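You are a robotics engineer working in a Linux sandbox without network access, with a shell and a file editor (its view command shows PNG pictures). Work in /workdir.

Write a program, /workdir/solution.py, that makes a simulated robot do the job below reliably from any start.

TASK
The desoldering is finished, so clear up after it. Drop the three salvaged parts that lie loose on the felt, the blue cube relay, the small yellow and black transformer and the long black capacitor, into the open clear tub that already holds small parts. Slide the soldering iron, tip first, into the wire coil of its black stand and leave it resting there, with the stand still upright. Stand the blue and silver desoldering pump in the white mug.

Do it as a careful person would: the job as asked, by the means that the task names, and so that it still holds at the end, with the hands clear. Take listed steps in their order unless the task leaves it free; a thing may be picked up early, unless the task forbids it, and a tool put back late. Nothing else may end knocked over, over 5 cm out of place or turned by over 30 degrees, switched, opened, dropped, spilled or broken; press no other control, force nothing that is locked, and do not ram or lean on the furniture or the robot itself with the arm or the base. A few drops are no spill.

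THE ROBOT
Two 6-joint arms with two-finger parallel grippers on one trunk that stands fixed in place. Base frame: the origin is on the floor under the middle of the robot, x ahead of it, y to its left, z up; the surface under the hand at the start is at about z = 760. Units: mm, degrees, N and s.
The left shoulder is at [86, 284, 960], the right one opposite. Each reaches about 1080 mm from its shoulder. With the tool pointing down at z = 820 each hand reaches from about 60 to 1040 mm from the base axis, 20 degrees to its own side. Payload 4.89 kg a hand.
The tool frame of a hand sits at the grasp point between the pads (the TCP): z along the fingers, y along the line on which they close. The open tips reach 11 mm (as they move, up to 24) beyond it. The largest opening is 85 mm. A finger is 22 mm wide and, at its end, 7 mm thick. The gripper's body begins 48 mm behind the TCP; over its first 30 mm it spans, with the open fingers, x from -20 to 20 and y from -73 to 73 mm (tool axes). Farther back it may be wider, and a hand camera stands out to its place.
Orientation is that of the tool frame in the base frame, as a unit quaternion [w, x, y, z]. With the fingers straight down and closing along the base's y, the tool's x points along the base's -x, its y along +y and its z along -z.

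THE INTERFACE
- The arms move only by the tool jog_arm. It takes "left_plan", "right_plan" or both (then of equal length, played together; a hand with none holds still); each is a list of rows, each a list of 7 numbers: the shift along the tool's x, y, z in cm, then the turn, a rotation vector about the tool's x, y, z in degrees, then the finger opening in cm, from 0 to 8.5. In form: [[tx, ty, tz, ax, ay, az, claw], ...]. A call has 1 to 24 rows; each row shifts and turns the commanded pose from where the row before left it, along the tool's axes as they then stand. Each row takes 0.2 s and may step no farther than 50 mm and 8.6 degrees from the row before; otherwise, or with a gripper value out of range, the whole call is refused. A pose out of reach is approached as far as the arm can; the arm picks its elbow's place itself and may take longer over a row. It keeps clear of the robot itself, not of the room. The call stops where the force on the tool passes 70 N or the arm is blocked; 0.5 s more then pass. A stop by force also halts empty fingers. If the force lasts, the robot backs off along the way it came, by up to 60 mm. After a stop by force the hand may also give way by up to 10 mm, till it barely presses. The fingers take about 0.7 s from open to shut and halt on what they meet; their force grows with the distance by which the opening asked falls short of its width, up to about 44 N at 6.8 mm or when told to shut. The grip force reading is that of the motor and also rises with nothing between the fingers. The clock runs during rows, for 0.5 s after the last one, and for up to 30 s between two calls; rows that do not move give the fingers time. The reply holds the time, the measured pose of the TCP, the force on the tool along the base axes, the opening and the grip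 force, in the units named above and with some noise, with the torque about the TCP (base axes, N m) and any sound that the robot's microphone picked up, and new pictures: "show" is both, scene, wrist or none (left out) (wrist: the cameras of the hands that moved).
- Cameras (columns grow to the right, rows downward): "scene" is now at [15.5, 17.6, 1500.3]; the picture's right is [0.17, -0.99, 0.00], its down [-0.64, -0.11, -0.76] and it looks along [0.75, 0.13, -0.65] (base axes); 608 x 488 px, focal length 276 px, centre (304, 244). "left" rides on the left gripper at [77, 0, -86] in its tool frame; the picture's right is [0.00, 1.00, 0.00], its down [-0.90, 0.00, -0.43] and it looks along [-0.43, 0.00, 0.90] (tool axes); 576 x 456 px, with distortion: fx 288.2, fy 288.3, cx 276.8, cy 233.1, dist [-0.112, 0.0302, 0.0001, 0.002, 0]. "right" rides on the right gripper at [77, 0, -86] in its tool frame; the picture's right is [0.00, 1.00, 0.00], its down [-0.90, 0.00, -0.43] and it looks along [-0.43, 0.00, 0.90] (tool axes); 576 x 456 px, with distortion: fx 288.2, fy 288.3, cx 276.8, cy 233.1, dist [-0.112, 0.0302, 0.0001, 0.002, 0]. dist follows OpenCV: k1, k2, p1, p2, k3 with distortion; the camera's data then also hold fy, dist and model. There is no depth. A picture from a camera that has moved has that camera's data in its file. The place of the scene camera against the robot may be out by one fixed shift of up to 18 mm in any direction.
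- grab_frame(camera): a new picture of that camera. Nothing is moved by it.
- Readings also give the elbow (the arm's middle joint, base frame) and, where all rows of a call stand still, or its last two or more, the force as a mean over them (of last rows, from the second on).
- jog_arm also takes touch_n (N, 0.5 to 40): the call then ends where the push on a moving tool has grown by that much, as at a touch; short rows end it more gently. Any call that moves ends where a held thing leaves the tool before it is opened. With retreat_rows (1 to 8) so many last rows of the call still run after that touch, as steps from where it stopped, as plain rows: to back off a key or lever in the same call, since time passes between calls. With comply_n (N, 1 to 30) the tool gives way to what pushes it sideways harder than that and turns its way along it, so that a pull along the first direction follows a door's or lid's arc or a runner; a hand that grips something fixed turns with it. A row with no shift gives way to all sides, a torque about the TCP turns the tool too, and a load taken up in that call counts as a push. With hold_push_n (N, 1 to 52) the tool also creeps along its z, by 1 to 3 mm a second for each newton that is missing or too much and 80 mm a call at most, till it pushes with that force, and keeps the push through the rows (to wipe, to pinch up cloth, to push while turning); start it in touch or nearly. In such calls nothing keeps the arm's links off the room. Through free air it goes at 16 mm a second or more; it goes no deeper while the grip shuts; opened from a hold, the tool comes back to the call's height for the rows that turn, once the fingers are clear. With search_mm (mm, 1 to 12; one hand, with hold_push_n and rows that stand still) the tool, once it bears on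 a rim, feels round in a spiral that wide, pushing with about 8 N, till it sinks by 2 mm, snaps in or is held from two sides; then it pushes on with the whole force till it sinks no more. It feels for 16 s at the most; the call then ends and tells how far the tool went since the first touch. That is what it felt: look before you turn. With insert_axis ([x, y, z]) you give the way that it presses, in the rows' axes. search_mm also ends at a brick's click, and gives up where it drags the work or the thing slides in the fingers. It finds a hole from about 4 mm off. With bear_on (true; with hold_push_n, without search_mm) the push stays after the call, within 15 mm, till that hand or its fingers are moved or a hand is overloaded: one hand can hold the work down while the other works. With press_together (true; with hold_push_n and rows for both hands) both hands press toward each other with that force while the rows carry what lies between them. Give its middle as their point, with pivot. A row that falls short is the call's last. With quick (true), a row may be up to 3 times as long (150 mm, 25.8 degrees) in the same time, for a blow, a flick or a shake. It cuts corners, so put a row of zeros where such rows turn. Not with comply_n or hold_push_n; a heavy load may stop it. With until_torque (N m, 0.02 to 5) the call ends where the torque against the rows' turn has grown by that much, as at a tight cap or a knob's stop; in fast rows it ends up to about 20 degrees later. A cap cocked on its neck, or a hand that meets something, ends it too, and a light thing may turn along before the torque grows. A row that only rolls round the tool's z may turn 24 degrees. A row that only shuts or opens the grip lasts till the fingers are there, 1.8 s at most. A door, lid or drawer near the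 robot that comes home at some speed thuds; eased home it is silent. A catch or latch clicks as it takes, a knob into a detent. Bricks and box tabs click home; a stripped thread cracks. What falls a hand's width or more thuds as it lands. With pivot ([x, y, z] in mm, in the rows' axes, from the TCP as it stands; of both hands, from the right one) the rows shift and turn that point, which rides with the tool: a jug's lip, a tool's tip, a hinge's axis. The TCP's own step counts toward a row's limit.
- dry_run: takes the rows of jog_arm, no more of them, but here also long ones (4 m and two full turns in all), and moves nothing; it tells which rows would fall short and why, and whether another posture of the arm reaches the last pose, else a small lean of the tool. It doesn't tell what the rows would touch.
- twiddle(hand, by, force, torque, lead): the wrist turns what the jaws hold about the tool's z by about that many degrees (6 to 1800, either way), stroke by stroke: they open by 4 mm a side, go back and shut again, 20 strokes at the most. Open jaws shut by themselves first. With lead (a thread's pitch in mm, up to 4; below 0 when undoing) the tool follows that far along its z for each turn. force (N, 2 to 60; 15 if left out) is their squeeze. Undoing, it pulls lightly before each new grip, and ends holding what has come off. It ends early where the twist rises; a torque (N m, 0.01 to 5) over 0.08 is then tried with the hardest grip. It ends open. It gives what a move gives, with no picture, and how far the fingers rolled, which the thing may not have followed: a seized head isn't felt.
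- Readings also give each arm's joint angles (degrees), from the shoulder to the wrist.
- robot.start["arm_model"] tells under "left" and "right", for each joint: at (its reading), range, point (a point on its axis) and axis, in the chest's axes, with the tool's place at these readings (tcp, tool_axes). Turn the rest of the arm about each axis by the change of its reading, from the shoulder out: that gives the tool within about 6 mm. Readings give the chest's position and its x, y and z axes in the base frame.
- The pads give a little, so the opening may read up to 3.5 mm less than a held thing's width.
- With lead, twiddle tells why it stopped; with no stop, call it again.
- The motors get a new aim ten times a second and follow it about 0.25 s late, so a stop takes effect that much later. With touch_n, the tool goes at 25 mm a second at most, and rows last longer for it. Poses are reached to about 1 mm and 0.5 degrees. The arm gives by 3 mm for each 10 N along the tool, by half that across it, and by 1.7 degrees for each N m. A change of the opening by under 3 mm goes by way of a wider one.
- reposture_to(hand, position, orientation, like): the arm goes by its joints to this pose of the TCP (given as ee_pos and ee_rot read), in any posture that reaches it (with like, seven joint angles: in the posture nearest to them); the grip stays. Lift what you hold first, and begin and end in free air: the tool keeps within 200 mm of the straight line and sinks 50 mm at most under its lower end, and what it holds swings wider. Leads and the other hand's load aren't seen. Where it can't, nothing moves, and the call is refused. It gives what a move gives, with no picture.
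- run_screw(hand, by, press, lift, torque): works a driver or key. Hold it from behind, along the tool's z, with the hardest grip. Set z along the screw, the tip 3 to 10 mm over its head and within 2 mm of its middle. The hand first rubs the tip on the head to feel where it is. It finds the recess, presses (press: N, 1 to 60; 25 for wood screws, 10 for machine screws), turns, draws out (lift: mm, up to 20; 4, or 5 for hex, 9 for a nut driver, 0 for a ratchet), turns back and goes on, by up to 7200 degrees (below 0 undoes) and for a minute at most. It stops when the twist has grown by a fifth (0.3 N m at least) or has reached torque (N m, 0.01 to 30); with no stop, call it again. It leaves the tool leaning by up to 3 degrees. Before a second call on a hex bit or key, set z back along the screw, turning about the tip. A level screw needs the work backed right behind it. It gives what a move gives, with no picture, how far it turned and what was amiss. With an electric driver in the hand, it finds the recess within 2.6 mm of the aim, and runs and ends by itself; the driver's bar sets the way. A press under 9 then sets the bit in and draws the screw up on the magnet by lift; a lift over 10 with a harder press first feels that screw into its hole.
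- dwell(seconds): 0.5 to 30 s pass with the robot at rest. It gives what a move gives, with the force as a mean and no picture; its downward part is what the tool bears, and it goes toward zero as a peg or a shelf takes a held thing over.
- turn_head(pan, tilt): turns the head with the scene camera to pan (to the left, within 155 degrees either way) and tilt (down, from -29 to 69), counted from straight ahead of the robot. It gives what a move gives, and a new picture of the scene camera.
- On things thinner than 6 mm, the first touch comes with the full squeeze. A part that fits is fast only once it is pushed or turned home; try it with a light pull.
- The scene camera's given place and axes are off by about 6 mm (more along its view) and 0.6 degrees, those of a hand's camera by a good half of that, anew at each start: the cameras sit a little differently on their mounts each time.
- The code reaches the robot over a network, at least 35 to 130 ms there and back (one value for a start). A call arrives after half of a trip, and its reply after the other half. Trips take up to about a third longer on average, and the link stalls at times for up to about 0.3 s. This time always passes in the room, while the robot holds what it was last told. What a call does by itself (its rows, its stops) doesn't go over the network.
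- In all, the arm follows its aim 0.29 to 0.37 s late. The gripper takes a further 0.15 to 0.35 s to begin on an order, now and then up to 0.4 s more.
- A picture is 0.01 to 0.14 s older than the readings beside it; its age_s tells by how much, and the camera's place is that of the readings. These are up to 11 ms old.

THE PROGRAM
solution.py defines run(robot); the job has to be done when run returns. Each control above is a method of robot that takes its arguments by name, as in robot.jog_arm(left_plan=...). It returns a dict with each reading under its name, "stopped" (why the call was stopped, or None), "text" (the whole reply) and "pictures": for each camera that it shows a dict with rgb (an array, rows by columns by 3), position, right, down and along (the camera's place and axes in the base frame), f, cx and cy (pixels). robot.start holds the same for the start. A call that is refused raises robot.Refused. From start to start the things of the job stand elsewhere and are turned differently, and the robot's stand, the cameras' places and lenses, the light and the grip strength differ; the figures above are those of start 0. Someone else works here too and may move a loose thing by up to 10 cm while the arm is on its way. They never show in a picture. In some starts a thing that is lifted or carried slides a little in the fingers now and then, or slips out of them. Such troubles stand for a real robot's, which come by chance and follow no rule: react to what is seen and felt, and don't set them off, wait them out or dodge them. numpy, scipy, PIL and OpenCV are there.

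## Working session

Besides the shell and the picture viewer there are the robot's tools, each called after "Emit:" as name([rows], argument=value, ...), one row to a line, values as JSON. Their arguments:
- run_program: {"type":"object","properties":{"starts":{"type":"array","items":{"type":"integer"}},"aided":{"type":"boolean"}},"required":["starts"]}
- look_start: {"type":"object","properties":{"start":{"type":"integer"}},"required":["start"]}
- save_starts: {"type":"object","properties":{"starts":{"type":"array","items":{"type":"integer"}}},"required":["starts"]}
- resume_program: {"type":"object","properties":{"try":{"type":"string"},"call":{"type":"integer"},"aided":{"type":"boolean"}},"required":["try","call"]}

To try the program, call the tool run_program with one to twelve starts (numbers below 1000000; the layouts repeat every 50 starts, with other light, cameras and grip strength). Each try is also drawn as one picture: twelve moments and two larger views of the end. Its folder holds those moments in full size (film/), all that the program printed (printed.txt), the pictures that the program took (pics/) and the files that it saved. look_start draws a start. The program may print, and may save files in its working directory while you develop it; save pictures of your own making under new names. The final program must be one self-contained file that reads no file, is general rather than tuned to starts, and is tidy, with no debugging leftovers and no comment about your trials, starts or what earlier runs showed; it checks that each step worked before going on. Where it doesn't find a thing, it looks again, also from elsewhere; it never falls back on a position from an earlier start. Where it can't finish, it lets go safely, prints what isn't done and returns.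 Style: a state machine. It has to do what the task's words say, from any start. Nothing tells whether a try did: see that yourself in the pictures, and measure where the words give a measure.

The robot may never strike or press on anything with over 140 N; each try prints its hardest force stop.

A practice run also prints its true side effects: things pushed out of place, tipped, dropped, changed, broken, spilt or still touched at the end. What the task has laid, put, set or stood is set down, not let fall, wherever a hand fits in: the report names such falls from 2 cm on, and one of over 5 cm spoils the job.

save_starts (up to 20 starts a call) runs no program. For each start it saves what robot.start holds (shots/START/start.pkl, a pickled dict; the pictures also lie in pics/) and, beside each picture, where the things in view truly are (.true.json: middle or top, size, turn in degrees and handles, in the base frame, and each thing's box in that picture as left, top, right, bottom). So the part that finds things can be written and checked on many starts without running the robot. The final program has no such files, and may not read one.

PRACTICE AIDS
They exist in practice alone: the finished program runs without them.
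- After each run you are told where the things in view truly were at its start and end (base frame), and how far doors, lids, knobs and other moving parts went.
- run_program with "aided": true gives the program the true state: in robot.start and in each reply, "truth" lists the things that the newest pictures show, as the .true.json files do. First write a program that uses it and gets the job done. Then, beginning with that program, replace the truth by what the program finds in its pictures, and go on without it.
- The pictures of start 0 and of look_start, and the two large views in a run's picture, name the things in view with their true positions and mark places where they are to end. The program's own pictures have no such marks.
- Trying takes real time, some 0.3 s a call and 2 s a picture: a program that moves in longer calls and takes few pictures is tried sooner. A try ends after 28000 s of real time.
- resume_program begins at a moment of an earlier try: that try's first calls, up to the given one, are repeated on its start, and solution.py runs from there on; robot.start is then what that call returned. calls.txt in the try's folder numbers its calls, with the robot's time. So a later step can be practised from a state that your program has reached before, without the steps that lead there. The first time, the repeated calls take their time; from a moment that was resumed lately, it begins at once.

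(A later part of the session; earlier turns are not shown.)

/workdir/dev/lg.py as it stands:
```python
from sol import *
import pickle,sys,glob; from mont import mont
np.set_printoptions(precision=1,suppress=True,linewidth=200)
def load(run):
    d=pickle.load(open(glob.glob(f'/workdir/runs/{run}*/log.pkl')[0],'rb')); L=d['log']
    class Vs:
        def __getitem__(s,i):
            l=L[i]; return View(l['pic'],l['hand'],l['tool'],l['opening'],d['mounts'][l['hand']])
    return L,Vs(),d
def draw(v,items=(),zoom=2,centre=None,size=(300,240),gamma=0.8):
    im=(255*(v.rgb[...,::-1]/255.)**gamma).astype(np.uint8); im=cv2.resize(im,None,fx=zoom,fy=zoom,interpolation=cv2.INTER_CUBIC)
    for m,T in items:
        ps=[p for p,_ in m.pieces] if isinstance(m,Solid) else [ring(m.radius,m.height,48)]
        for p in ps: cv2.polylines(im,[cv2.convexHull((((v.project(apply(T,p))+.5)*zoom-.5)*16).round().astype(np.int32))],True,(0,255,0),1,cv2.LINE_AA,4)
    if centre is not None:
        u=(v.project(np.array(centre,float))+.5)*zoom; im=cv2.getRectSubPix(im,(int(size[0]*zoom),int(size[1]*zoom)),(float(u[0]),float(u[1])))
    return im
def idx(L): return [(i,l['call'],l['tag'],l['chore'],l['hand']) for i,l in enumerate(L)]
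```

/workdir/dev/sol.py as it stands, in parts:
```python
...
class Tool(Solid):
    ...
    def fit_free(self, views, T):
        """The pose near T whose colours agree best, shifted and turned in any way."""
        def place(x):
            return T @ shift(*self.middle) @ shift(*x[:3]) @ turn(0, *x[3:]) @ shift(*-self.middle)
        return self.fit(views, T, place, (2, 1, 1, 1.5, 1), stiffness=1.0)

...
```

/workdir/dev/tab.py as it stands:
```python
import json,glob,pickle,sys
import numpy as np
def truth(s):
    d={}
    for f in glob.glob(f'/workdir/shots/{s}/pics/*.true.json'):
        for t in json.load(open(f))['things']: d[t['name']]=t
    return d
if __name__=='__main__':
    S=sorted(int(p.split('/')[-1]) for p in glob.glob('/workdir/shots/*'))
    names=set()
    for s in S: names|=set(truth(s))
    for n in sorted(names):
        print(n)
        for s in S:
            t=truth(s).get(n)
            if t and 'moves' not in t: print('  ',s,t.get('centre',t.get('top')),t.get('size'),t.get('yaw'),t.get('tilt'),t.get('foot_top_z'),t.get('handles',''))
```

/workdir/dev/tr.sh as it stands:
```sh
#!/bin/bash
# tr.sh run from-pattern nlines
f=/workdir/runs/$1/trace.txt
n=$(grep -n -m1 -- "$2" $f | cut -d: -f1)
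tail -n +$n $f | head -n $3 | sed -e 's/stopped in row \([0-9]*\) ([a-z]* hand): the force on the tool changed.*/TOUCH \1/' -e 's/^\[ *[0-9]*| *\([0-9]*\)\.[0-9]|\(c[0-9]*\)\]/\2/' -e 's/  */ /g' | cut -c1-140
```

View /workdir/runs/038_start1/film.png

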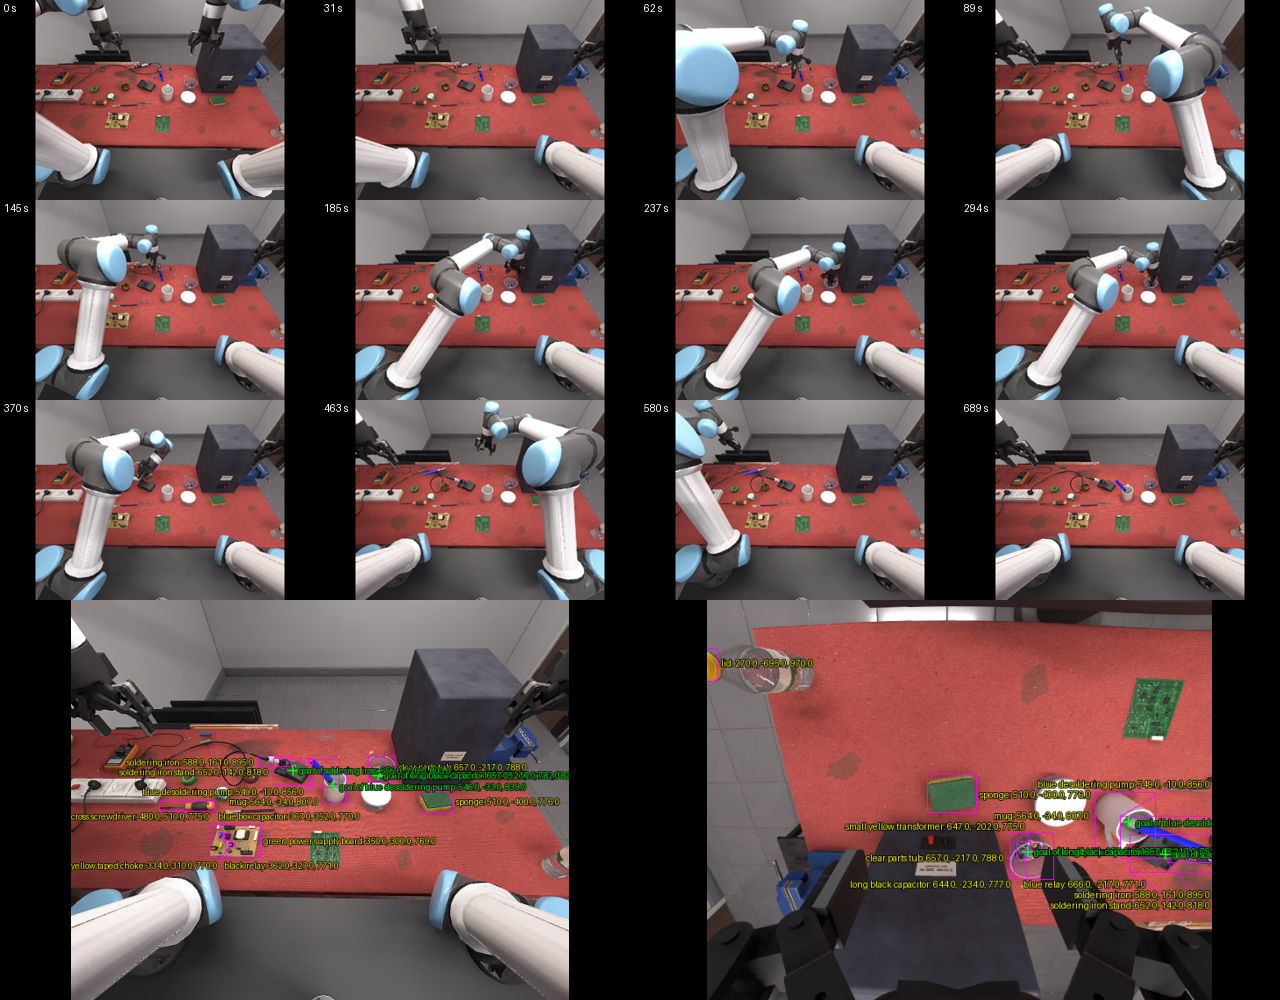

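```bash
cd /workdir/dev; cat t25.py; cat sh.py; python - <<'E'
from tab import truth
import numpy as np
for s in range(30):
    t=truth(s); p=t.get('blue desoldering pump'); i=t.get('soldering iron'); st=t['soldering iron stand']
    a=np.radians(st['yaw']+117); R=np.array([[np.cos(a),np.sin(a)],[-np.sin(a),np.cos(a)]])
    f=lambda o:(R@(np.array(o['centre'][:2])-st['centre'][:2])).round().astype(int).tolist()+[int(o['centre'][2]),int((o['yaw']-st['yaw']-117+180)%360-180)]
    print(s,'pump',f(p),p['tilt'],'iron',f(i),[k for k in t if 'cord' in k or 'lead' in k or 'cable' in k])
E
./tr.sh 038_start1 "GRASP iron" 12
```

```text
from lg import *
ims=[];lab=[]
for r in sys.argv[1:]:
    L,V,d=load(r); vs=[V[i] for i,l in enumerate(L) if l['tag']=='begin']
    st=[t for l in L for t in l['truth'] if t['name']=='soldering iron stand'][0]
    B=shift(*st['centre'][:2])@turn(z=st['yaw']+117)
    g=apply(B,floor_grid(-340,260,-580,140,TABLE+3,2.0)).astype(np.float32)
    im,_=from_above(vs,[v.rgb[...,::-1].copy() for v in vs],g); ims.append((255*(im[::-1,::-1]/255)**.7).astype(np.uint8)); lab.append(r[-7:])
mont(ims,'../view/a.png',4,labels=lab)
from lg import *
# sh.py run call call ... [run call ...] : montage of logged views
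ims=[];lab=[]
for a in sys.argv[1:]:
    if 'start' in a: L,V,d=load(a); I={l['call']:i for i,l in enumerate(L)}; r=a
    else: ims.append(cv2.resize(draw(V[I[int(a)]],zoom=1),None,fx=.75,fy=.75,interpolation=cv2.INTER_AREA)); lab.append(r[-7:]+' c'+a)
mont(ims,'../view/a.png',3,labels=lab)
0 pump [-170, 113, 770, -1] 1 iron [-137, -240, 771, 0] []
1 pump [-170, 119, 773, 10] 2 iron [-261, -78, 771, 111] []
2 pump [-170, 113, 770, -1] 1 iron [-264, -113, 771, -91] ['soldering iron cord']
3 pump [-170, 113, 770, -1] 1 iron [-240, -78, 771, -104] []
4 pump [-170, 113, 770, -1] 1 iron [-87, -273, 771, -90] []
5 pump [-170, 113, 770, -1] 1 iron [-179, -176, 771, 163] []
6 pump [-171, 137, 771, 3] 114 iron [-182, -45, 771, 89] []
7 pump [-170, 113, 770, -1] 1 iron [-168, -250, 771, 163] []
8 pump [-170, 113, 770, 0] 1 iron [-182, -93, 771, 55] ['soldering iron cord']
9 pump [-170, 113, 770, -1] 1 iron [-185, -227, 771, -4] []
10 pump [-170, 113, 770, -1] 1 iron [-83, -256, 771, -171] []
11 pump [-170, 113, 770, -1] 1 iron [-243, -225, 771, -69] []
12 pump [-170, 113, 770, -1] 1 iron [-154, -274, 771, 10] []
13 pump [-170, 113, 770, -1] 1 iron [-141, -170, 772, -96] []
14 pump [-170, 113, 770, -1] 1 iron [-176, -332, 771, -180] ['soldering iron cord']
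15 pump [-170, 113, 770, -1] 1 iron [-227, -85, 771, -40] []
16 pump [-170, 113, 770, -1] 1 iron [-273, -85, 771, -101] ['soldering iron cord']
17 pump [-170, 113, 770, -1] 1 iron [-130, -148, 771, 96] []
18 pump [-169, 128, 770, -2] 90 iron [-185, -93, 771, 73] ['soldering iron cord']
19 pump [-170, 113, 770, -1] 1 iron [-86, -233, 771, -84] []
20 pump [-170, 113, 770, -1] 1 iron [-214, -50, 771, 150] []
21 pump [-170, 113, 770, -1] 1 iron [-169, -131, 771, 70] []
22 pump [-170, 113, 770, -1] 1 iron [-223, -89, 771, -87] []
23 pump [-170, 113, 770, -1] 1 iron [-227, -61, 771, 44] []
24 pump [-170, 113, 770, -1] 1 iron [-164, -213, 771, -94] []
25 pump [-170, 113, 770, -1] 1 iron [-186, -186, 772, -74] []
26 pump [-170, 113, 770, -1] 1 iron [-189, -193, 771, -89] []
27 pump [-170, 113, 770, -1] 1 iron [-233, -60, 771, -119] ['soldering iron cord']
28 pump [-170, 113, 770, -1] 1 iron [-181, -166, 771, 23] ['soldering iron cord']
29 pump [-170, 113, 770, -1] 1 iron [-223, -139, 771, -103] []
c126 GRASP iron
c128 track iron 0.81 err [-0.3 1.5 0.3 0.1] tilt 1
c129 jog left [916.1 210.4 787.2] F [-0.4 0.1 0.5] w 36.2 
c130 track iron 0.81 err [-0.1 2. 0.3 -0.2] tilt 1
c132 set_claw left 0 -> 18.2
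c133 CARRY iron
c137 carry seat [580.5 158.6 926.4] z [-4.8 6.7 -5.7]
c137 ALIGN iron
c137 gaze right False False
c137 gaze right False False
c137 gaze right False False
c137 gaze right False False
```

```bash
cd /workdir/dev; python - <<'E'
from lg import *
L,V,d=load('038_start1')
last=None
for l in L:
    for t in l['truth'] or []:
        if t['name']=='blue desoldering pump':
            if last is None or np.linalg.norm(np.array(t['centre'])-last)>3: print(l['call'],l['tag'],t['centre'],t['yaw'],t['tilt'])
            last=np.array(t['centre'])
print([(l['call'],l['tag'][:3]) for l in L if 118<l['call']<200])
E
python t25.py 038_start1 038_start21 038_start4 038_start11
```

```text
3 begin [821.0, 23.0, 773.0] -170.0 2
138 align [840.0, 425.0, 775.0] 120.0 134
248 align [552.0, -17.0, 984.0] 77.0 95
251 align [555.0, -17.0, 982.0] 75.0 97
258 verify [549.0, -10.0, 856.0] 89.0 88
[(119, 'ver'), (121, 'ove'), (125, 'app'), (128, 'gra'), (130, 'gra'), (138, 'ali'), (141, 'low'), (157, 'ver'), (161, 'ove'), (166, 'app'), (171, 'rel'), (173, 'rel'), (175, 'rel'), (181, 'rel'), (184, 'rel'), (188, 'rel'), (189, 'rel'), (194, 'rel'), (196, 'rel'), (198, 'rel')]
```

View /workdir/view/a.png

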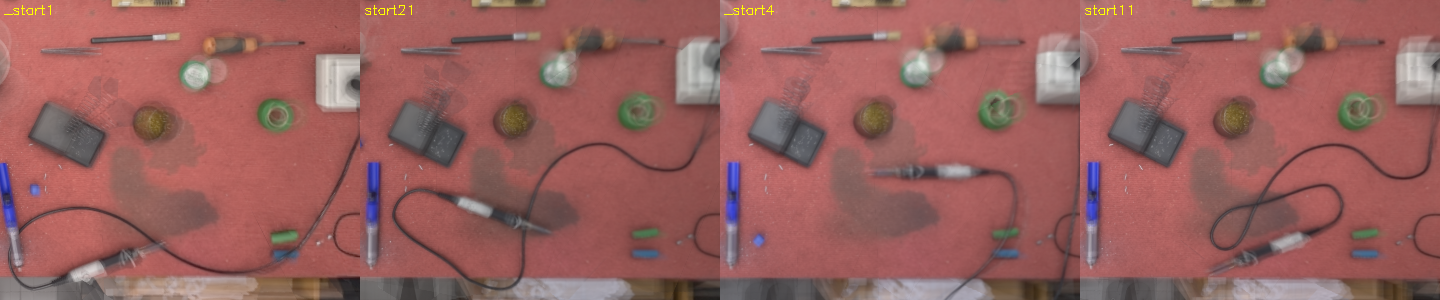

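```bash
cd /workdir; cat > dev/sum.sh <<'E'
#!/bin/bash
# sum.sh run-glob : short summary of traced runs
for d in /workdir/runs/$1; do echo == $(basename $d); grep -E "touch at|work_in |!!|MOVED|heard|sound|BACK_OUT|SET_DOWN|fit_free.* 0\.[0-5]" $d/trace.txt | sed -e 's/^\[ *[0-9]*| *\([0-9]*\)\.[0-9]|\(c[0-9]*\)\]/\2/' -e 's/  */ /g' | cut -c1-150; done
E
chmod +x dev/sum.sh
```

```text
(no output)
```

Emit:
run_program(starts=[65,66,67,72,73,74,75,76], aided=true)

```text
start 65: the program ran to its end; ended at 490 s after 208 calls; force stops 0; side effects: none; picture: runs/039_start65/film.png
truly, at the start (base frame, mm): small yellow transformer middle [570.0, 130.0, 768.0], turned -90.0 degrees; clear parts tub middle [702.0, 129.0, 788.0], turned 110.0 degrees; blue relay middle [646.0, 284.0, 767.0], turned -35.0 degrees; long black capacitor middle [470.0, 120.0, 766.0], turned -90.0 degrees; soldering iron middle [472.0, -177.0, 771.0], turned -40.0 degrees; iron stand coil top [696.0, -77.0, 803.0], turned -117.0 degrees; blue desoldering pump middle [529.0, 21.0, 770.0], turned -1.0 degrees; mug middle [870.0, 41.0, 807.0], turned 9.0 degrees; soldering iron stand middle [699.0, -92.0, 818.0], turned -117.0 degrees; black speaker cabinet middle [611.0, 478.0, 945.0], turned -90.0 degrees; rosin lump middle [568.0, 250.0, 764.0], turned -90.0 degrees; soldering iron heat dial middle [516.0, -213.0, 780.0], turned to 150.0 degrees (shut 0.0, open 250.0); pale yellow disc capacitor middle [690.0, 147.0, 776.0], turned 129.0 degrees; desoldering pump release button middle [524.0, 21.0, 784.0], slid to -0.0 (shut 0.0, open 3.0); brass wool middle [715.0, -250.0, 781.0], slid to -0.0 (shut 0.0, open 14.0); red film capacitor middle [703.0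, 160.0, 767.0], turned 180.0 degrees
truly, at the end (base frame, mm): small yellow transformer middle [700.0, 137.0, 782.0], turned -58.0 degrees; clear parts tub middle [702.0, 129.0, 788.0], turned 110.0 degrees; blue relay middle [715.0, 129.0, 771.0], turned -123.0 degrees; long black capacitor middle [721.0, 107.0, 775.0], turned -49.0 degrees; soldering iron middle [763.0, -110.0, 894.0], turned -27.0 degrees; iron stand coil top [696.0, -76.0, 803.0], turned -116.0 degrees; blue desoldering pump middle [871.0, 23.0, 856.0], turned -33.0 degrees; mug middle [870.0, 41.0, 807.0], turned 9.0 degrees; soldering iron stand middle [699.0, -91.0, 818.0], turned -116.0 degrees; black speaker cabinet middle [611.0, 478.0, 945.0], turned -90.0 degrees; penlight battery middle [450.0, -520.0, 767.0], turned -90.0 degrees; penlight battery middle [490.0, -520.0, 767.0], turned -82.0 degrees
truly, parts that move: soldering iron heat dial turns from 0 (shut) to 250 (open) degrees: 150 at the start, 150 to 150 on the way, 150 at the end; desoldering pump release button slides from 0 (shut) to 3 (open) mm: -0 at the start, -0 to -0 on the way, -0 at the end; brass wool slides from 0 (shut) to 14 (open) mm: -0 at the start, -0 to -0 on the way, -0 at the end; desoldering pump plunger slides from 0 (shut) to 48 (open) mm: 45 at the start, 45 to 45 on the way, 45 at the end; tweezers leg turns from 0 (shut) to 5 (open) degrees: -0 at the start, -0 to -0 on the way, -0 at the end

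start 66: the program ran to its end; ended at 479 s after 191 calls; force stops 0; side effects: none; picture: runs/039_start66/film.png
truly, at the start (base frame, mm): small yellow transformer middle [620.0, 230.0, 768.0], turned -90.0 degrees; clear parts tub middle [746.0, 327.0, 788.0], turned 107.0 degrees; blue relay middle [707.0, 172.0, 767.0], turned 147.0 degrees; long black capacitor middle [520.0, 220.0, 766.0], turned -90.0 degrees; soldering iron middle [476.0, -77.0, 771.0], turned -101.0 degrees; iron stand coil top [746.0, 23.0, 803.0], turned -117.0 degrees; blue desoldering pump middle [579.0, 121.0, 770.0], turned -1.0 degrees; mug middle [882.0, 198.0, 807.0], turned 4.0 degrees; soldering iron stand middle [749.0, 8.0, 818.0], turned -117.0 degrees; soldering iron heat dial middle [465.0, -133.0, 780.0], turned to 150.0 degrees (shut 0.0, open 250.0); desoldering pump release button middle [574.0, 121.0, 784.0], slid to -0.0 (shut 0.0, open 3.0); desoldering pump plunger middle [615.0, 120.0, 774.0], slid to 45.0 (shut 0.0, open 48.0); black speaker cabinet middle [661.0, 577.0, 945.0], turned -90.0 degrees; brass wool middle [765.0, -150.0, 781.0], slid to -0.0 (shut 0.0, open 14.0); brass wool tip cleaner middle [765.0, -150.0, 775.0], turned -90.0 degrees; soldering iron cord middle [611.0, -283.0, 766.0]
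truly, at the end (base frame, mm): small yellow transformer middle [742.0, 338.0, 771.0], turned -132.0 degrees; clear parts tub middle [746.0, 327.0, 788.0], turned 108.0 degrees; blue relay middle [759.0, 347.0, 771.0], turned 142.0 degrees; long black capacitor middle [751.0, 327.0, 778.0], turned 164.0 degrees; soldering iron middle [813.0, -13.0, 894.0], turned -27.0 degrees; iron stand coil top [746.0, 22.0, 803.0], turned -117.0 degrees; blue desoldering pump middle [876.0, 217.0, 856.0], turned 61.0 degrees; mug middle [882.0, 198.0, 807.0], turned 4.0 degrees; soldering iron stand middle [749.0, 7.0, 818.0], turned -117.0 degrees; black speaker cabinet middle [661.0, 577.0, 945.0], turned -90.0 degrees; penlight battery middle [500.0, -420.0, 767.0], turned -90.0 degrees; penlight battery middle [540.0, -420.0, 767.0], turned -82.0 degrees
truly, parts that move: soldering iron heat dial turns from 0 (shut) to 250 (open) degrees: 150 at the start, 150 to 150 on the way, 150 at the end; desoldering pump release button slides from 0 (shut) to 3 (open) mm: -0 at the start, -0 to -0 on the way, -0 at the end; desoldering pump plunger slides from 0 (shut) to 48 (open) mm: 45 at the start, 45 to 45 on the way, 45 at the end; brass wool slides from 0 (shut) to 14 (open) mm: -0 at the start, -0 to -0 on the way, -0 at the end; tweezers leg turns from 0 (shut) to 5 (open) degrees: -0 at the start, -0 to -0 on the way, -0 at the end; left bench drawer slides from 0 (shut) to 320 (open) mm: 92 at the start, 92 to 92 on the way, 92 at the end

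start 67: the program ran to its end; ended at 483 s after 204 calls; force stops 0; side effects: none; picture: runs/039_start67/film.png
truly, at the start (base frame, mm): small yellow transformer middle [570.0, 130.0, 768.0], turned -90.0 degrees; clear parts tub middle [703.0, 154.0, 788.0], turned -166.0 degrees; blue relay middle [634.0, 68.0, 767.0], turned -47.0 degrees; long black capacitor middle [470.0, 120.0, 766.0], turned -90.0 degrees; soldering iron middle [569.0, -240.0, 771.0], turned 96.0 degrees; iron stand coil top [696.0, -77.0, 803.0], turned -117.0 degrees; blue desoldering pump middle [529.0, 21.0, 770.0], turned -1.0 degrees; mug middle [870.0, 65.0, 807.0], turned 63.0 degrees; soldering iron stand middle [699.0, -92.0, 818.0], turned -117.0 degrees; black speaker cabinet middle [611.0, 477.0, 945.0], turned -90.0 degrees; soldering iron heat dial middle [564.0, -183.0, 780.0], turned to 150.0 degrees (shut 0.0, open 250.0); desoldering pump release button middle [524.0, 21.0, 784.0], slid to -0.0 (shut 0.0, open 3.0); desoldering pump plunger middle [565.0, 20.0, 774.0], slid to 45.0 (shut 0.0, open 48.0); brass wool middle [715.0, -250.0, 781.0], slid to -0.0 (shut 0.0, open 14.0); soldering iron cord middle [574.0, -327.0, 767.0]; rosin lump middle [568.0, 250.0, 764.0], turned -90.0 degrees
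truly, at the end (base frame, mm): small yellow transformer middle [696.0, 168.0, 771.0], turned -58.0 degrees; clear parts tub middle [703.0, 154.0, 788.0], turned -166.0 degrees; blue relay middle [719.0, 156.0, 775.0], turned 22.0 degrees; long black capacitor middle [698.0, 133.0, 777.0], turned 178.0 degrees; soldering iron middle [765.0, -108.0, 894.0], turned -27.0 degrees; iron stand coil top [697.0, -76.0, 803.0], turned -115.0 degrees; blue desoldering pump middle [883.0, 62.0, 856.0], turned 41.0 degrees; mug middle [870.0, 65.0, 807.0], turned 63.0 degrees; soldering iron stand middle [701.0, -91.0, 818.0], turned -115.0 degrees; black speaker cabinet middle [611.0, 477.0, 945.0], turned -90.0 degrees; penlight battery middle [450.0, -520.0, 767.0], turned -90.0 degrees; penlight battery middle [490.0, -520.0, 767.0], turned -82.0 degrees
truly, parts that move: soldering iron heat dial turns from 0 (shut) to 250 (open) degrees: 150 at the start, 150 to 150 on the way, 150 at the end; desoldering pump release button slides from 0 (shut) to 3 (open) mm: -0 at the start, -0 to -0 on the way, -0 at the end; desoldering pump plunger slides from 0 (shut) to 48 (open) mm: 45 at the start, 45 to 45 on the way, 45 at the end; brass wool slides from 0 (shut) to 14 (open) mm: -0 at the start, -0 to -0 on the way, -0 at the end; tweezers leg turns from 0 (shut) to 5 (open) degrees: -0 at the start, -0 to -0 on the way, -0 at the end

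start 72: the program ran to its end; ended at 505 s after 217 calls; force stops 0; side effects: none; picture: runs/039_start72/film.png
truly, at the start (base frame, mm): small yellow transformer middle [620.0, 180.0, 768.0], turned -90.0 degrees; clear parts tub middle [719.0, 207.0, 788.0], turned -137.0 degrees; blue relay middle [483.0, 99.0, 767.0], turned -113.0 degrees; long black capacitor middle [520.0, 170.0, 766.0], turned -90.0 degrees; soldering iron middle [526.0, -131.0, 771.0], turned -87.0 degrees; iron stand coil top [746.0, -27.0, 803.0], turned -117.0 degrees; blue desoldering pump middle [579.0, 71.0, 770.0], turned -1.0 degrees; mug middle [910.0, 104.0, 807.0], turned 122.0 degrees; soldering iron stand middle [749.0, -42.0, 818.0], turned -117.0 degrees; black speaker cabinet middle [661.0, 528.0, 945.0], turned -90.0 degrees; rosin lump middle [618.0, 300.0, 764.0], turned -90.0 degrees; desoldering pump release button middle [574.0, 71.0, 784.0], slid to -0.0 (shut 0.0, open 3.0); pale yellow disc capacitor middle [707.0, 189.0, 776.0], turned -118.0 degrees; small black capacitor middle [712.0, 227.0, 769.0], turned -141.0 degrees; soldering iron heat dial middle [528.0, -188.0, 780.0], turned to 150.0 degrees (shut 0.0, open 250.0); small yellow capacitor middle [718.0, 235.0, 766.0], turned -130.0 degrees
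truly, at the end (base frame, mm): small yellow transformer middle [726.0, 216.0, 770.0], turned -107.0 degrees; clear parts tub middle [719.0, 207.0, 788.0], turned -137.0 degrees; blue relay middle [742.0, 206.0, 783.0], turned -89.0 degrees; long black capacitor middle [717.0, 204.0, 784.0], turned 151.0 degrees; soldering iron middle [812.0, -62.0, 894.0], turned -28.0 degrees; iron stand coil top [745.0, -27.0, 803.0], turned -118.0 degrees; blue desoldering pump middle [942.0, 95.0, 857.0], turned 28.0 degrees; mug middle [910.0, 104.0, 807.0], turned 122.0 degrees; soldering iron stand middle [748.0, -42.0, 818.0], turned -118.0 degrees; black speaker cabinet middle [661.0, 528.0, 945.0], turned -90.0 degrees; penlight battery middle [500.0, -470.0, 767.0], turned -90.0 degrees
truly, parts that move: desoldering pump release button slides from 0 (shut) to 3 (open) mm: -0 at the start, -0 to -0 on the way, -0 at the end; soldering iron heat dial turns from 0 (shut) to 250 (open) degrees: 150 at the start, 150 to 150 on the way, 150 at the end; brass wool slides from 0 (shut) to 14 (open) mm: -0 at the start, -0 to -0 on the way, -0 at the end; desoldering pump plunger slides from 0 (shut) to 48 (open) mm: 45 at the start, 45 to 45 on the way, 45 at the end; tweezers leg turns from 0 (shut) to 5 (open) degrees: -0 at the start, -0 to -0 on the way, -0 at the end; left bench drawer slides from 0 (shut) to 320 (open) mm: 92 at the start, 92 to 92 on the way, 92 at the end
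grasp: the fingers met something on the way to the relay

start 73: the program ran to its end; ended at 515 s after 197 calls; force stops 0; side effects: none; picture: runs/039_start73/film.png
truly, at the start (base frame, mm): small yellow transformer middle [570.0, 130.0, 768.0], turned -90.0 degrees; clear parts tub middle [653.0, 261.0, 788.0], turned 13.0 degrees; blue relay middle [411.0, 24.0, 767.0], turned -179.0 degrees; long black capacitor middle [470.0, 120.0, 766.0], turned -90.0 degrees; soldering iron middle [472.0, -153.0, 771.0], turned 44.0 degrees; iron stand coil top [696.0, -77.0, 803.0], turned -117.0 degrees; blue desoldering pump middle [529.0, 21.0, 770.0], turned -1.0 degrees; mug middle [884.0, 69.0, 807.0], turned 167.0 degrees; soldering iron stand middle [699.0, -92.0, 818.0], turned -117.0 degrees; black speaker cabinet middle [611.0, 477.0, 945.0], turned -90.0 degrees; soldering iron heat dial middle [513.0, -112.0, 782.0], turned to 150.0 degrees (shut 0.0, open 250.0); black capacitor middle [626.0, 272.0, 770.0], turned 139.0 degrees; rosin lump middle [568.0, 250.0, 764.0], turned -90.0 degrees; black transistor middle [626.0, 255.0, 766.0], turned 64.0 degrees; grey box fuse middle [626.0, 243.0, 766.0], turned -7.0 degrees; pale yellow disc capacitor middle [673.0, 270.0, 776.0], turned 33.0 degrees
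truly, at the end (base frame, mm): small yellow transformer middle [658.0, 287.0, 770.0], turned -32.0 degrees; clear parts tub middle [653.0, 261.0, 788.0], turned 13.0 degrees; blue relay middle [655.0, 245.0, 771.0], turned 156.0 degrees; long black capacitor middle [639.0, 253.0, 778.0], turned -42.0 degrees; soldering iron middle [764.0, -111.0, 894.0], turned -27.0 degrees; iron stand coil top [696.0, -76.0, 803.0], turned -117.0 degrees; blue desoldering pump middle [924.0, 72.0, 856.0], turned 7.0 degrees; mug middle [884.0, 69.0, 807.0], turned 167.0 degrees; soldering iron stand middle [700.0, -92.0, 818.0], turned -117.0 degrees; black speaker cabinet middle [611.0, 477.0, 945.0], turned -90.0 degrees; penlight battery middle [450.0, -520.0, 767.0], turned -90.0 degrees; penlight battery middle [490.0, -520.0, 767.0], turned -82.0 degrees
truly, parts that move: soldering iron heat dial turns from 0 (shut) to 250 (open) degrees: 150 at the start, 150 to 150 on the way, 150 at the end; desoldering pump release button slides from 0 (shut) to 3 (open) mm: -0 at the start, -0 to -0 on the way, -0 at the end; desoldering pump plunger slides from 0 (shut) to 48 (open) mm: 45 at the start, 45 to 45 on the way, 45 at the end; brass wool slides from 0 (shut) to 14 (open) mm: -0 at the start, -0 to -0 on the way, -0 at the end; tweezers leg turns from 0 (shut) to 5 (open) degrees: -0 at the start, -0 to -0 on the way, -0 at the end

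start 74: the program ran to its end; ended at 496 s after 192 calls; force stops 0; side effects: none; picture: runs/039_start74/film.png
truly, at the start (base frame, mm): small yellow transformer middle [570.0, 180.0, 768.0], turned -90.0 degrees; clear parts tub middle [689.0, 287.0, 788.0], turned -56.0 degrees; blue relay middle [664.0, 136.0, 767.0], turned 44.0 degrees; long black capacitor middle [470.0, 170.0, 766.0], turned -90.0 degrees; soldering iron middle [535.0, -255.0, 771.0], turned -94.0 degrees; iron stand coil top [696.0, -27.0, 803.0], turned -117.0 degrees; blue desoldering pump middle [529.0, 71.0, 770.0], turned -1.0 degrees; mug middle [871.0, 132.0, 807.0], turned -124.0 degrees; soldering iron stand middle [699.0, -42.0, 818.0], turned -117.0 degrees; black speaker cabinet middle [611.0, 528.0, 945.0], turned -90.0 degrees; rosin lump middle [568.0, 300.0, 764.0], turned -90.0 degrees; desoldering pump release button middle [524.0, 71.0, 784.0], slid to -0.0 (shut 0.0, open 3.0); black transistor middle [674.0, 310.0, 766.0], turned -6.0 degrees; black capacitor middle [690.0, 316.0, 770.0], turned 69.0 degrees; pale yellow disc capacitor middle [705.0, 272.0, 776.0], turned -37.0 degrees; dark purple capacitor middle [697.0, 290.0, 770.0], turned -7.0 degrees
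truly, at the end (base frame, mm): small yellow transformer middle [677.0, 292.0, 772.0], turned -24.0 degrees; clear parts tub middle [691.0, 287.0, 788.0], turned -56.0 degrees; blue relay middle [717.0, 283.0, 771.0], turned 83.0 degrees; long black capacitor middle [687.0, 279.0, 770.0], turned -16.0 degrees; soldering iron middle [762.0, -61.0, 896.0], turned -27.0 degrees; iron stand coil top [696.0, -27.0, 803.0], turned -117.0 degrees; blue desoldering pump middle [895.0, 166.0, 856.0], turned 50.0 degrees; mug middle [871.0, 132.0, 807.0], turned -124.0 degrees; soldering iron stand middle [699.0, -42.0, 818.0], turned -117.0 degrees; black speaker cabinet middle [611.0, 528.0, 945.0], turned -90.0 degrees; penlight battery middle [525.0, -434.0, 767.0], turned -118.0 degrees; penlight battery middle [518.0, -474.0, 767.0], turned -123.0 degrees
truly, parts that move: desoldering pump release button slides from 0 (shut) to 3 (open) mm: -0 at the start, -0 to -0 on the way, -0 at the end; brass wool slides from 0 (shut) to 14 (open) mm: -0 at the start, -0 to -0 on the way, -0 at the end; soldering iron heat dial turns from 0 (shut) to 250 (open) degrees: 150 at the start, 150 to 150 on the way, 150 at the end; desoldering pump plunger slides from 0 (shut) to 48 (open) mm: 45 at the start, 45 to 45 on the way, 45 at the end; tweezers leg turns from 0 (shut) to 5 (open) degrees: -0 at the start, -0 to -0 on the way, -0 at the end; left bench drawer slides from 0 (shut) to 320 (open) mm: 92 at the start, 92 to 92 on the way, 92 at the end

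start 75: the program ran to its end; ended at 471 s after 198 calls; force stops 0; side effects: none; picture: runs/039_start75/film.png
truly, at the start (base frame, mm): small yellow transformer middle [570.0, 130.0, 768.0], turned -90.0 degrees; clear parts tub middle [654.0, 114.0, 788.0], turned -93.0 degrees; blue relay middle [557.0, -37.0, 767.0], turned -9.0 degrees; long black capacitor middle [470.0, 120.0, 766.0], turned -90.0 degrees; soldering iron middle [513.0, -278.0, 772.0], turned -74.0 degrees; iron stand coil top [696.0, -77.0, 803.0], turned -117.0 degrees; blue desoldering pump middle [529.0, 21.0, 770.0], turned -1.0 degrees; mug middle [858.0, 95.0, 807.0], turned -22.0 degrees; soldering iron stand middle [699.0, -92.0, 818.0], turned -117.0 degrees; brass wool middle [715.0, -250.0, 781.0], slid to -0.0 (shut 0.0, open 14.0); brass wool tip cleaner middle [715.0, -250.0, 775.0], turned -90.0 degrees; soldering iron heat dial middle [529.0, -332.0, 783.0], turned to 150.0 degrees (shut 0.0, open 250.0); black speaker cabinet middle [611.0, 477.0, 945.0], turned -90.0 degrees; rosin lump middle [568.0, 250.0, 764.0], turned -90.0 degrees; small black capacitor middle [635.0, 123.0, 769.0], turned -97.0 degrees; small yellow capacitor middle [634.0, 134.0, 766.0], turned -86.0 degrees
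truly, at the end (base frame, mm): small yellow transformer middle [661.0, 129.0, 774.0], turned -49.0 degrees; clear parts tub middle [654.0, 114.0, 788.0], turned -93.0 degrees; blue relay middle [646.0, 119.0, 772.0], turned 159.0 degrees; long black capacitor middle [640.0, 97.0, 776.0], turned -49.0 degrees; soldering iron middle [764.0, -111.0, 895.0], turned -28.0 degrees; iron stand coil top [696.0, -77.0, 803.0], turned -115.0 degrees; blue desoldering pump middle [862.0, 91.0, 856.0], turned -19.0 degrees; mug middle [858.0, 95.0, 807.0], turned -22.0 degrees; soldering iron stand middle [700.0, -92.0, 818.0], turned -115.0 degrees; black speaker cabinet middle [611.0, 477.0, 945.0], turned -90.0 degrees; penlight battery middle [450.0, -520.0, 767.0], turned -90.0 degrees; penlight battery middle [490.0, -520.0, 767.0], turned -82.0 degrees
truly, parts that move: brass wool slides from 0 (shut) to 14 (open) mm: -0 at the start, -0 to -0 on the way, -0 at the end; soldering iron heat dial turns from 0 (shut) to 250 (open) degrees: 150 at the start, 150 to 150 on the way, 150 at the end; desoldering pump release button slides from 0 (shut) to 3 (open) mm: -0 at the start, -0 to -0 on the way, -0 at the end; tweezers leg turns from 0 (shut) to 5 (open) degrees: -0 at the start, -0 to -0 on the way, -0 at the end; desoldering pump plunger slides from 0 (shut) to 48 (open) mm: 45 at the start, 45 to 45 on the way, 45 at the end; left bench drawer slides from 0 (shut) to 320 (open) mm: 92 at the start, 92 to 92 on the way, 92 at the end

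start 76: the program ran to its end; ended at 452 s after 192 calls; force stops 0; side effects: none; picture: runs/039_start76/film.png
truly, at the start (base frame, mm): small yellow transformer middle [570.0, 230.0, 768.0], turned -90.0 degrees; clear parts tub middle [654.0, 193.0, 788.0], turned 90.0 degrees; blue relay middle [479.0, 292.0, 767.0], turned -142.0 degrees; long black capacitor middle [470.0, 220.0, 766.0], turned -90.0 degrees; soldering iron middle [510.0, -185.0, 771.0], turned -89.0 degrees; iron stand coil top [696.0, 23.0, 803.0], turned -117.0 degrees; blue desoldering pump middle [529.0, 121.0, 770.0], turned -1.0 degrees; mug middle [822.0, 185.0, 807.0], turned -106.0 degrees; soldering iron stand middle [699.0, 8.0, 818.0], turned -117.0 degrees; soldering iron heat dial middle [511.0, -242.0, 780.0], turned to 150.0 degrees (shut 0.0, open 250.0); brass wool middle [715.0, -150.0, 781.0], slid to -0.0 (shut 0.0, open 14.0); black speaker cabinet middle [611.0, 577.0, 945.0], turned -90.0 degrees; brass wool tip cleaner middle [715.0, -150.0, 775.0], turned -90.0 degrees; soldering iron cord middle [592.0, -302.0, 767.0]; desoldering pump release button middle [524.0, 121.0, 784.0], slid to -0.0 (shut 0.0, open 3.0); desoldering pump plunger middle [565.0, 120.0, 774.0], slid to 45.0 (shut 0.0, open 48.0)
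truly, at the end (base frame, mm): small yellow transformer middle [647.0, 177.0, 774.0], turned -57.0 degrees; clear parts tub middle [654.0, 193.0, 788.0], turned 90.0 degrees; blue relay middle [672.0, 189.0, 771.0], turned 72.0 degrees; long black capacitor middle [626.0, 199.0, 770.0], turned 167.0 degrees; soldering iron middle [763.0, -13.0, 895.0], turned -30.0 degrees; iron stand coil top [696.0, 23.0, 803.0], turned -117.0 degrees; blue desoldering pump middle [841.0, 221.0, 856.0], turned 48.0 degrees; mug middle [822.0, 185.0, 807.0], turned -106.0 degrees; soldering iron stand middle [700.0, 8.0, 818.0], turned -117.0 degrees; black speaker cabinet middle [611.0, 577.0, 945.0], turned -90.0 degrees; penlight battery middle [450.0, -420.0, 767.0], turned -90.0 degrees; penlight battery middle [490.0, -420.0, 767.0], turned -82.0 degrees; cartridge fuse middle [478.0, -501.0, 763.0], turned -60.0 degrees
truly, parts that move: soldering iron heat dial turns from 0 (shut) to 250 (open) degrees: 150 at the start, 150 to 150 on the way, 150 at the end; brass wool slides from 0 (shut) to 14 (open) mm: -0 at the start, -0 to -0 on the way, -0 at the end; desoldering pump release button slides from 0 (shut) to 3 (open) mm: -0 at the start, -0 to -0 on the way, -0 at the end; desoldering pump plunger slides from 0 (shut) to 48 (open) mm: 45 at the start, 45 to 45 on the way, 45 at the end; tweezers leg turns from 0 (shut) to 5 (open) degrees: -0 at the start, -0 to -0 on the way, -0 at the end; left bench drawer slides from 0 (shut) to 320 (open) mm: 92 at the start, 92 to 92 on the way, 92 at the end
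```

```bash
cd /workdir/dev; ./sum.sh '039*'; cat > bat.py <<'E'
from lg import *
for r in sys.argv[1:]:
    L,V,d=load(r); last=None; print(r)
    for l in L:
        b=sorted([tuple(int(v) for v in (*t['centre'][:2],t['yaw'])) for t in l['truth'] or [] if t['name']=='penlight battery'])
        if len(b)==2 and (last is None or np.abs(np.array(b)-last).max()>3): print('  ',l['call'],l['tag'],l['chore'],b); last=np.array(b)
E
python bat.py 039_start74 038_start4; python t25.py 039_start{65,66,67,72,73,74,75,76}
```

```text
== 039_start65
c149 touch at [67.9 1.2 0.8]
c159 work_in release 68 68 69 69 69 72 76 81 84 84 uv [ 0.8 -0.2] 
c163 fit_free iron 0.84 moved [2.6 1.5] elev 48 err [-0.8 1. -0.4 0.2] tilt 52
c201 fit_free iron 0.88 moved [1.7 1.6] elev 48 err [-0.2 0.3 -1.5 0.2] tilt 52
c206 fit_free pump 0.97 moved [15.7 6.6] elev 52 err [ 0.8 0.4 5.6 -1.3] tilt 58
== 039_start66
c142 touch at [71.4 -0.6 -0. ]
c146 work_in release 76 80 84 85 uv [-1.1 0.1] 
c150 fit_free iron 0.85 moved [2.8 1.5] elev 48 err [-0.3 0.9 0.3 -0.5] tilt 52
c182 fit_free pump 0.84 moved [9.2 4.5] elev 54 err [-1. 1. 0.3 -1. ] tilt 58
== 039_start67
c146 touch at [68.5 0.9 0.7]
c156 work_in release 69 69 69 69 69 69 72 77 82 83 uv [ 3.1 -1.7] 
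c160 fit_free iron 0.84 moved [3.5 1.8] elev 48 err [-1.4 0.6 -0.5 0.4] tilt 53
c199 fit_free iron 0.88 moved [3.4 1.8] elev 52 err [-0.9 -0.1 0.2 0.4] tilt 53
== 039_start72
c46 !! Trouble('the fingers met something on the way to the relay')
c159 touch at [68.4 -0.3 0.7]
c169 work_in release 69 69 69 70 70 74 79 83 86 86 uv [-0.8 -0.4] 
c173 fit_free iron 0.89 moved [1.3 0.9] elev 49 err [-0.6 1. -1.8 0.2] tilt 52
c209 fit_free pump 0.92 moved [10.4 4.9] elev 54 err [ 0.4 1.6 -1.4 0.7] tilt 66
c214 fit_free iron 0.92 moved [2.5 0.8] elev 49 err [-0.4 0.3 -3.1 0.5] tilt 52
c216 fit_free pump 0.85 moved [16.2 8.9] elev 49 err [ 0.3 -0.5 -7.7 -0.9] tilt 66
== 039_start73
c147 touch at [72.3 0.4 -0.5]
c151 work_in release 77 81 84 84 uv [ 0.5 -0.3] 
c155 fit_free iron 0.85 moved [1. 1.3] elev 49 err [-1.1 0.6 -1.1 0.4] tilt 52
c192 fit_free iron 0.92 moved [4.6 1.3] elev 51 err [-1. 1.2 -0.8 0.3] tilt 52
== 039_start74
c143 touch at [72.4 -0. -0.7]
c147 work_in release 77 82 86 86 uv [-0.1 -0.6] 
c188 fit_free pump 0.97 moved [2.8 1.8] elev 56 err [ 0.7 0.5 -1.9 -0.2] tilt 58
== 039_start75
c143 touch at [68. 1.1 0.6]
c154 work_in release 68 68 68 69 70 73 75 78 80 82 82 uv [ 0.9 -0.7] 
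c188 fit_free pump 0.53 moved [10.3 5.5] elev 66 err [ 9.3 -2.6 -0.6 2.5] tilt 63
== 039_start76
c143 touch at [72.1 -0. -0.9]
c147 work_in release 77 80 83 84 uv [ 0.1 -0.8] 
c151 fit_free iron 0.87 moved [2.8 2. ] elev 50 err [-0.2 0.9 -1.9 0.1] tilt 53
039_start74
   8 begin relay [(450, -470, -90), (490, -470, -82)]
038_start4
   117 overlook iron [(500, -470, -90), (540, -470, -82)]
```

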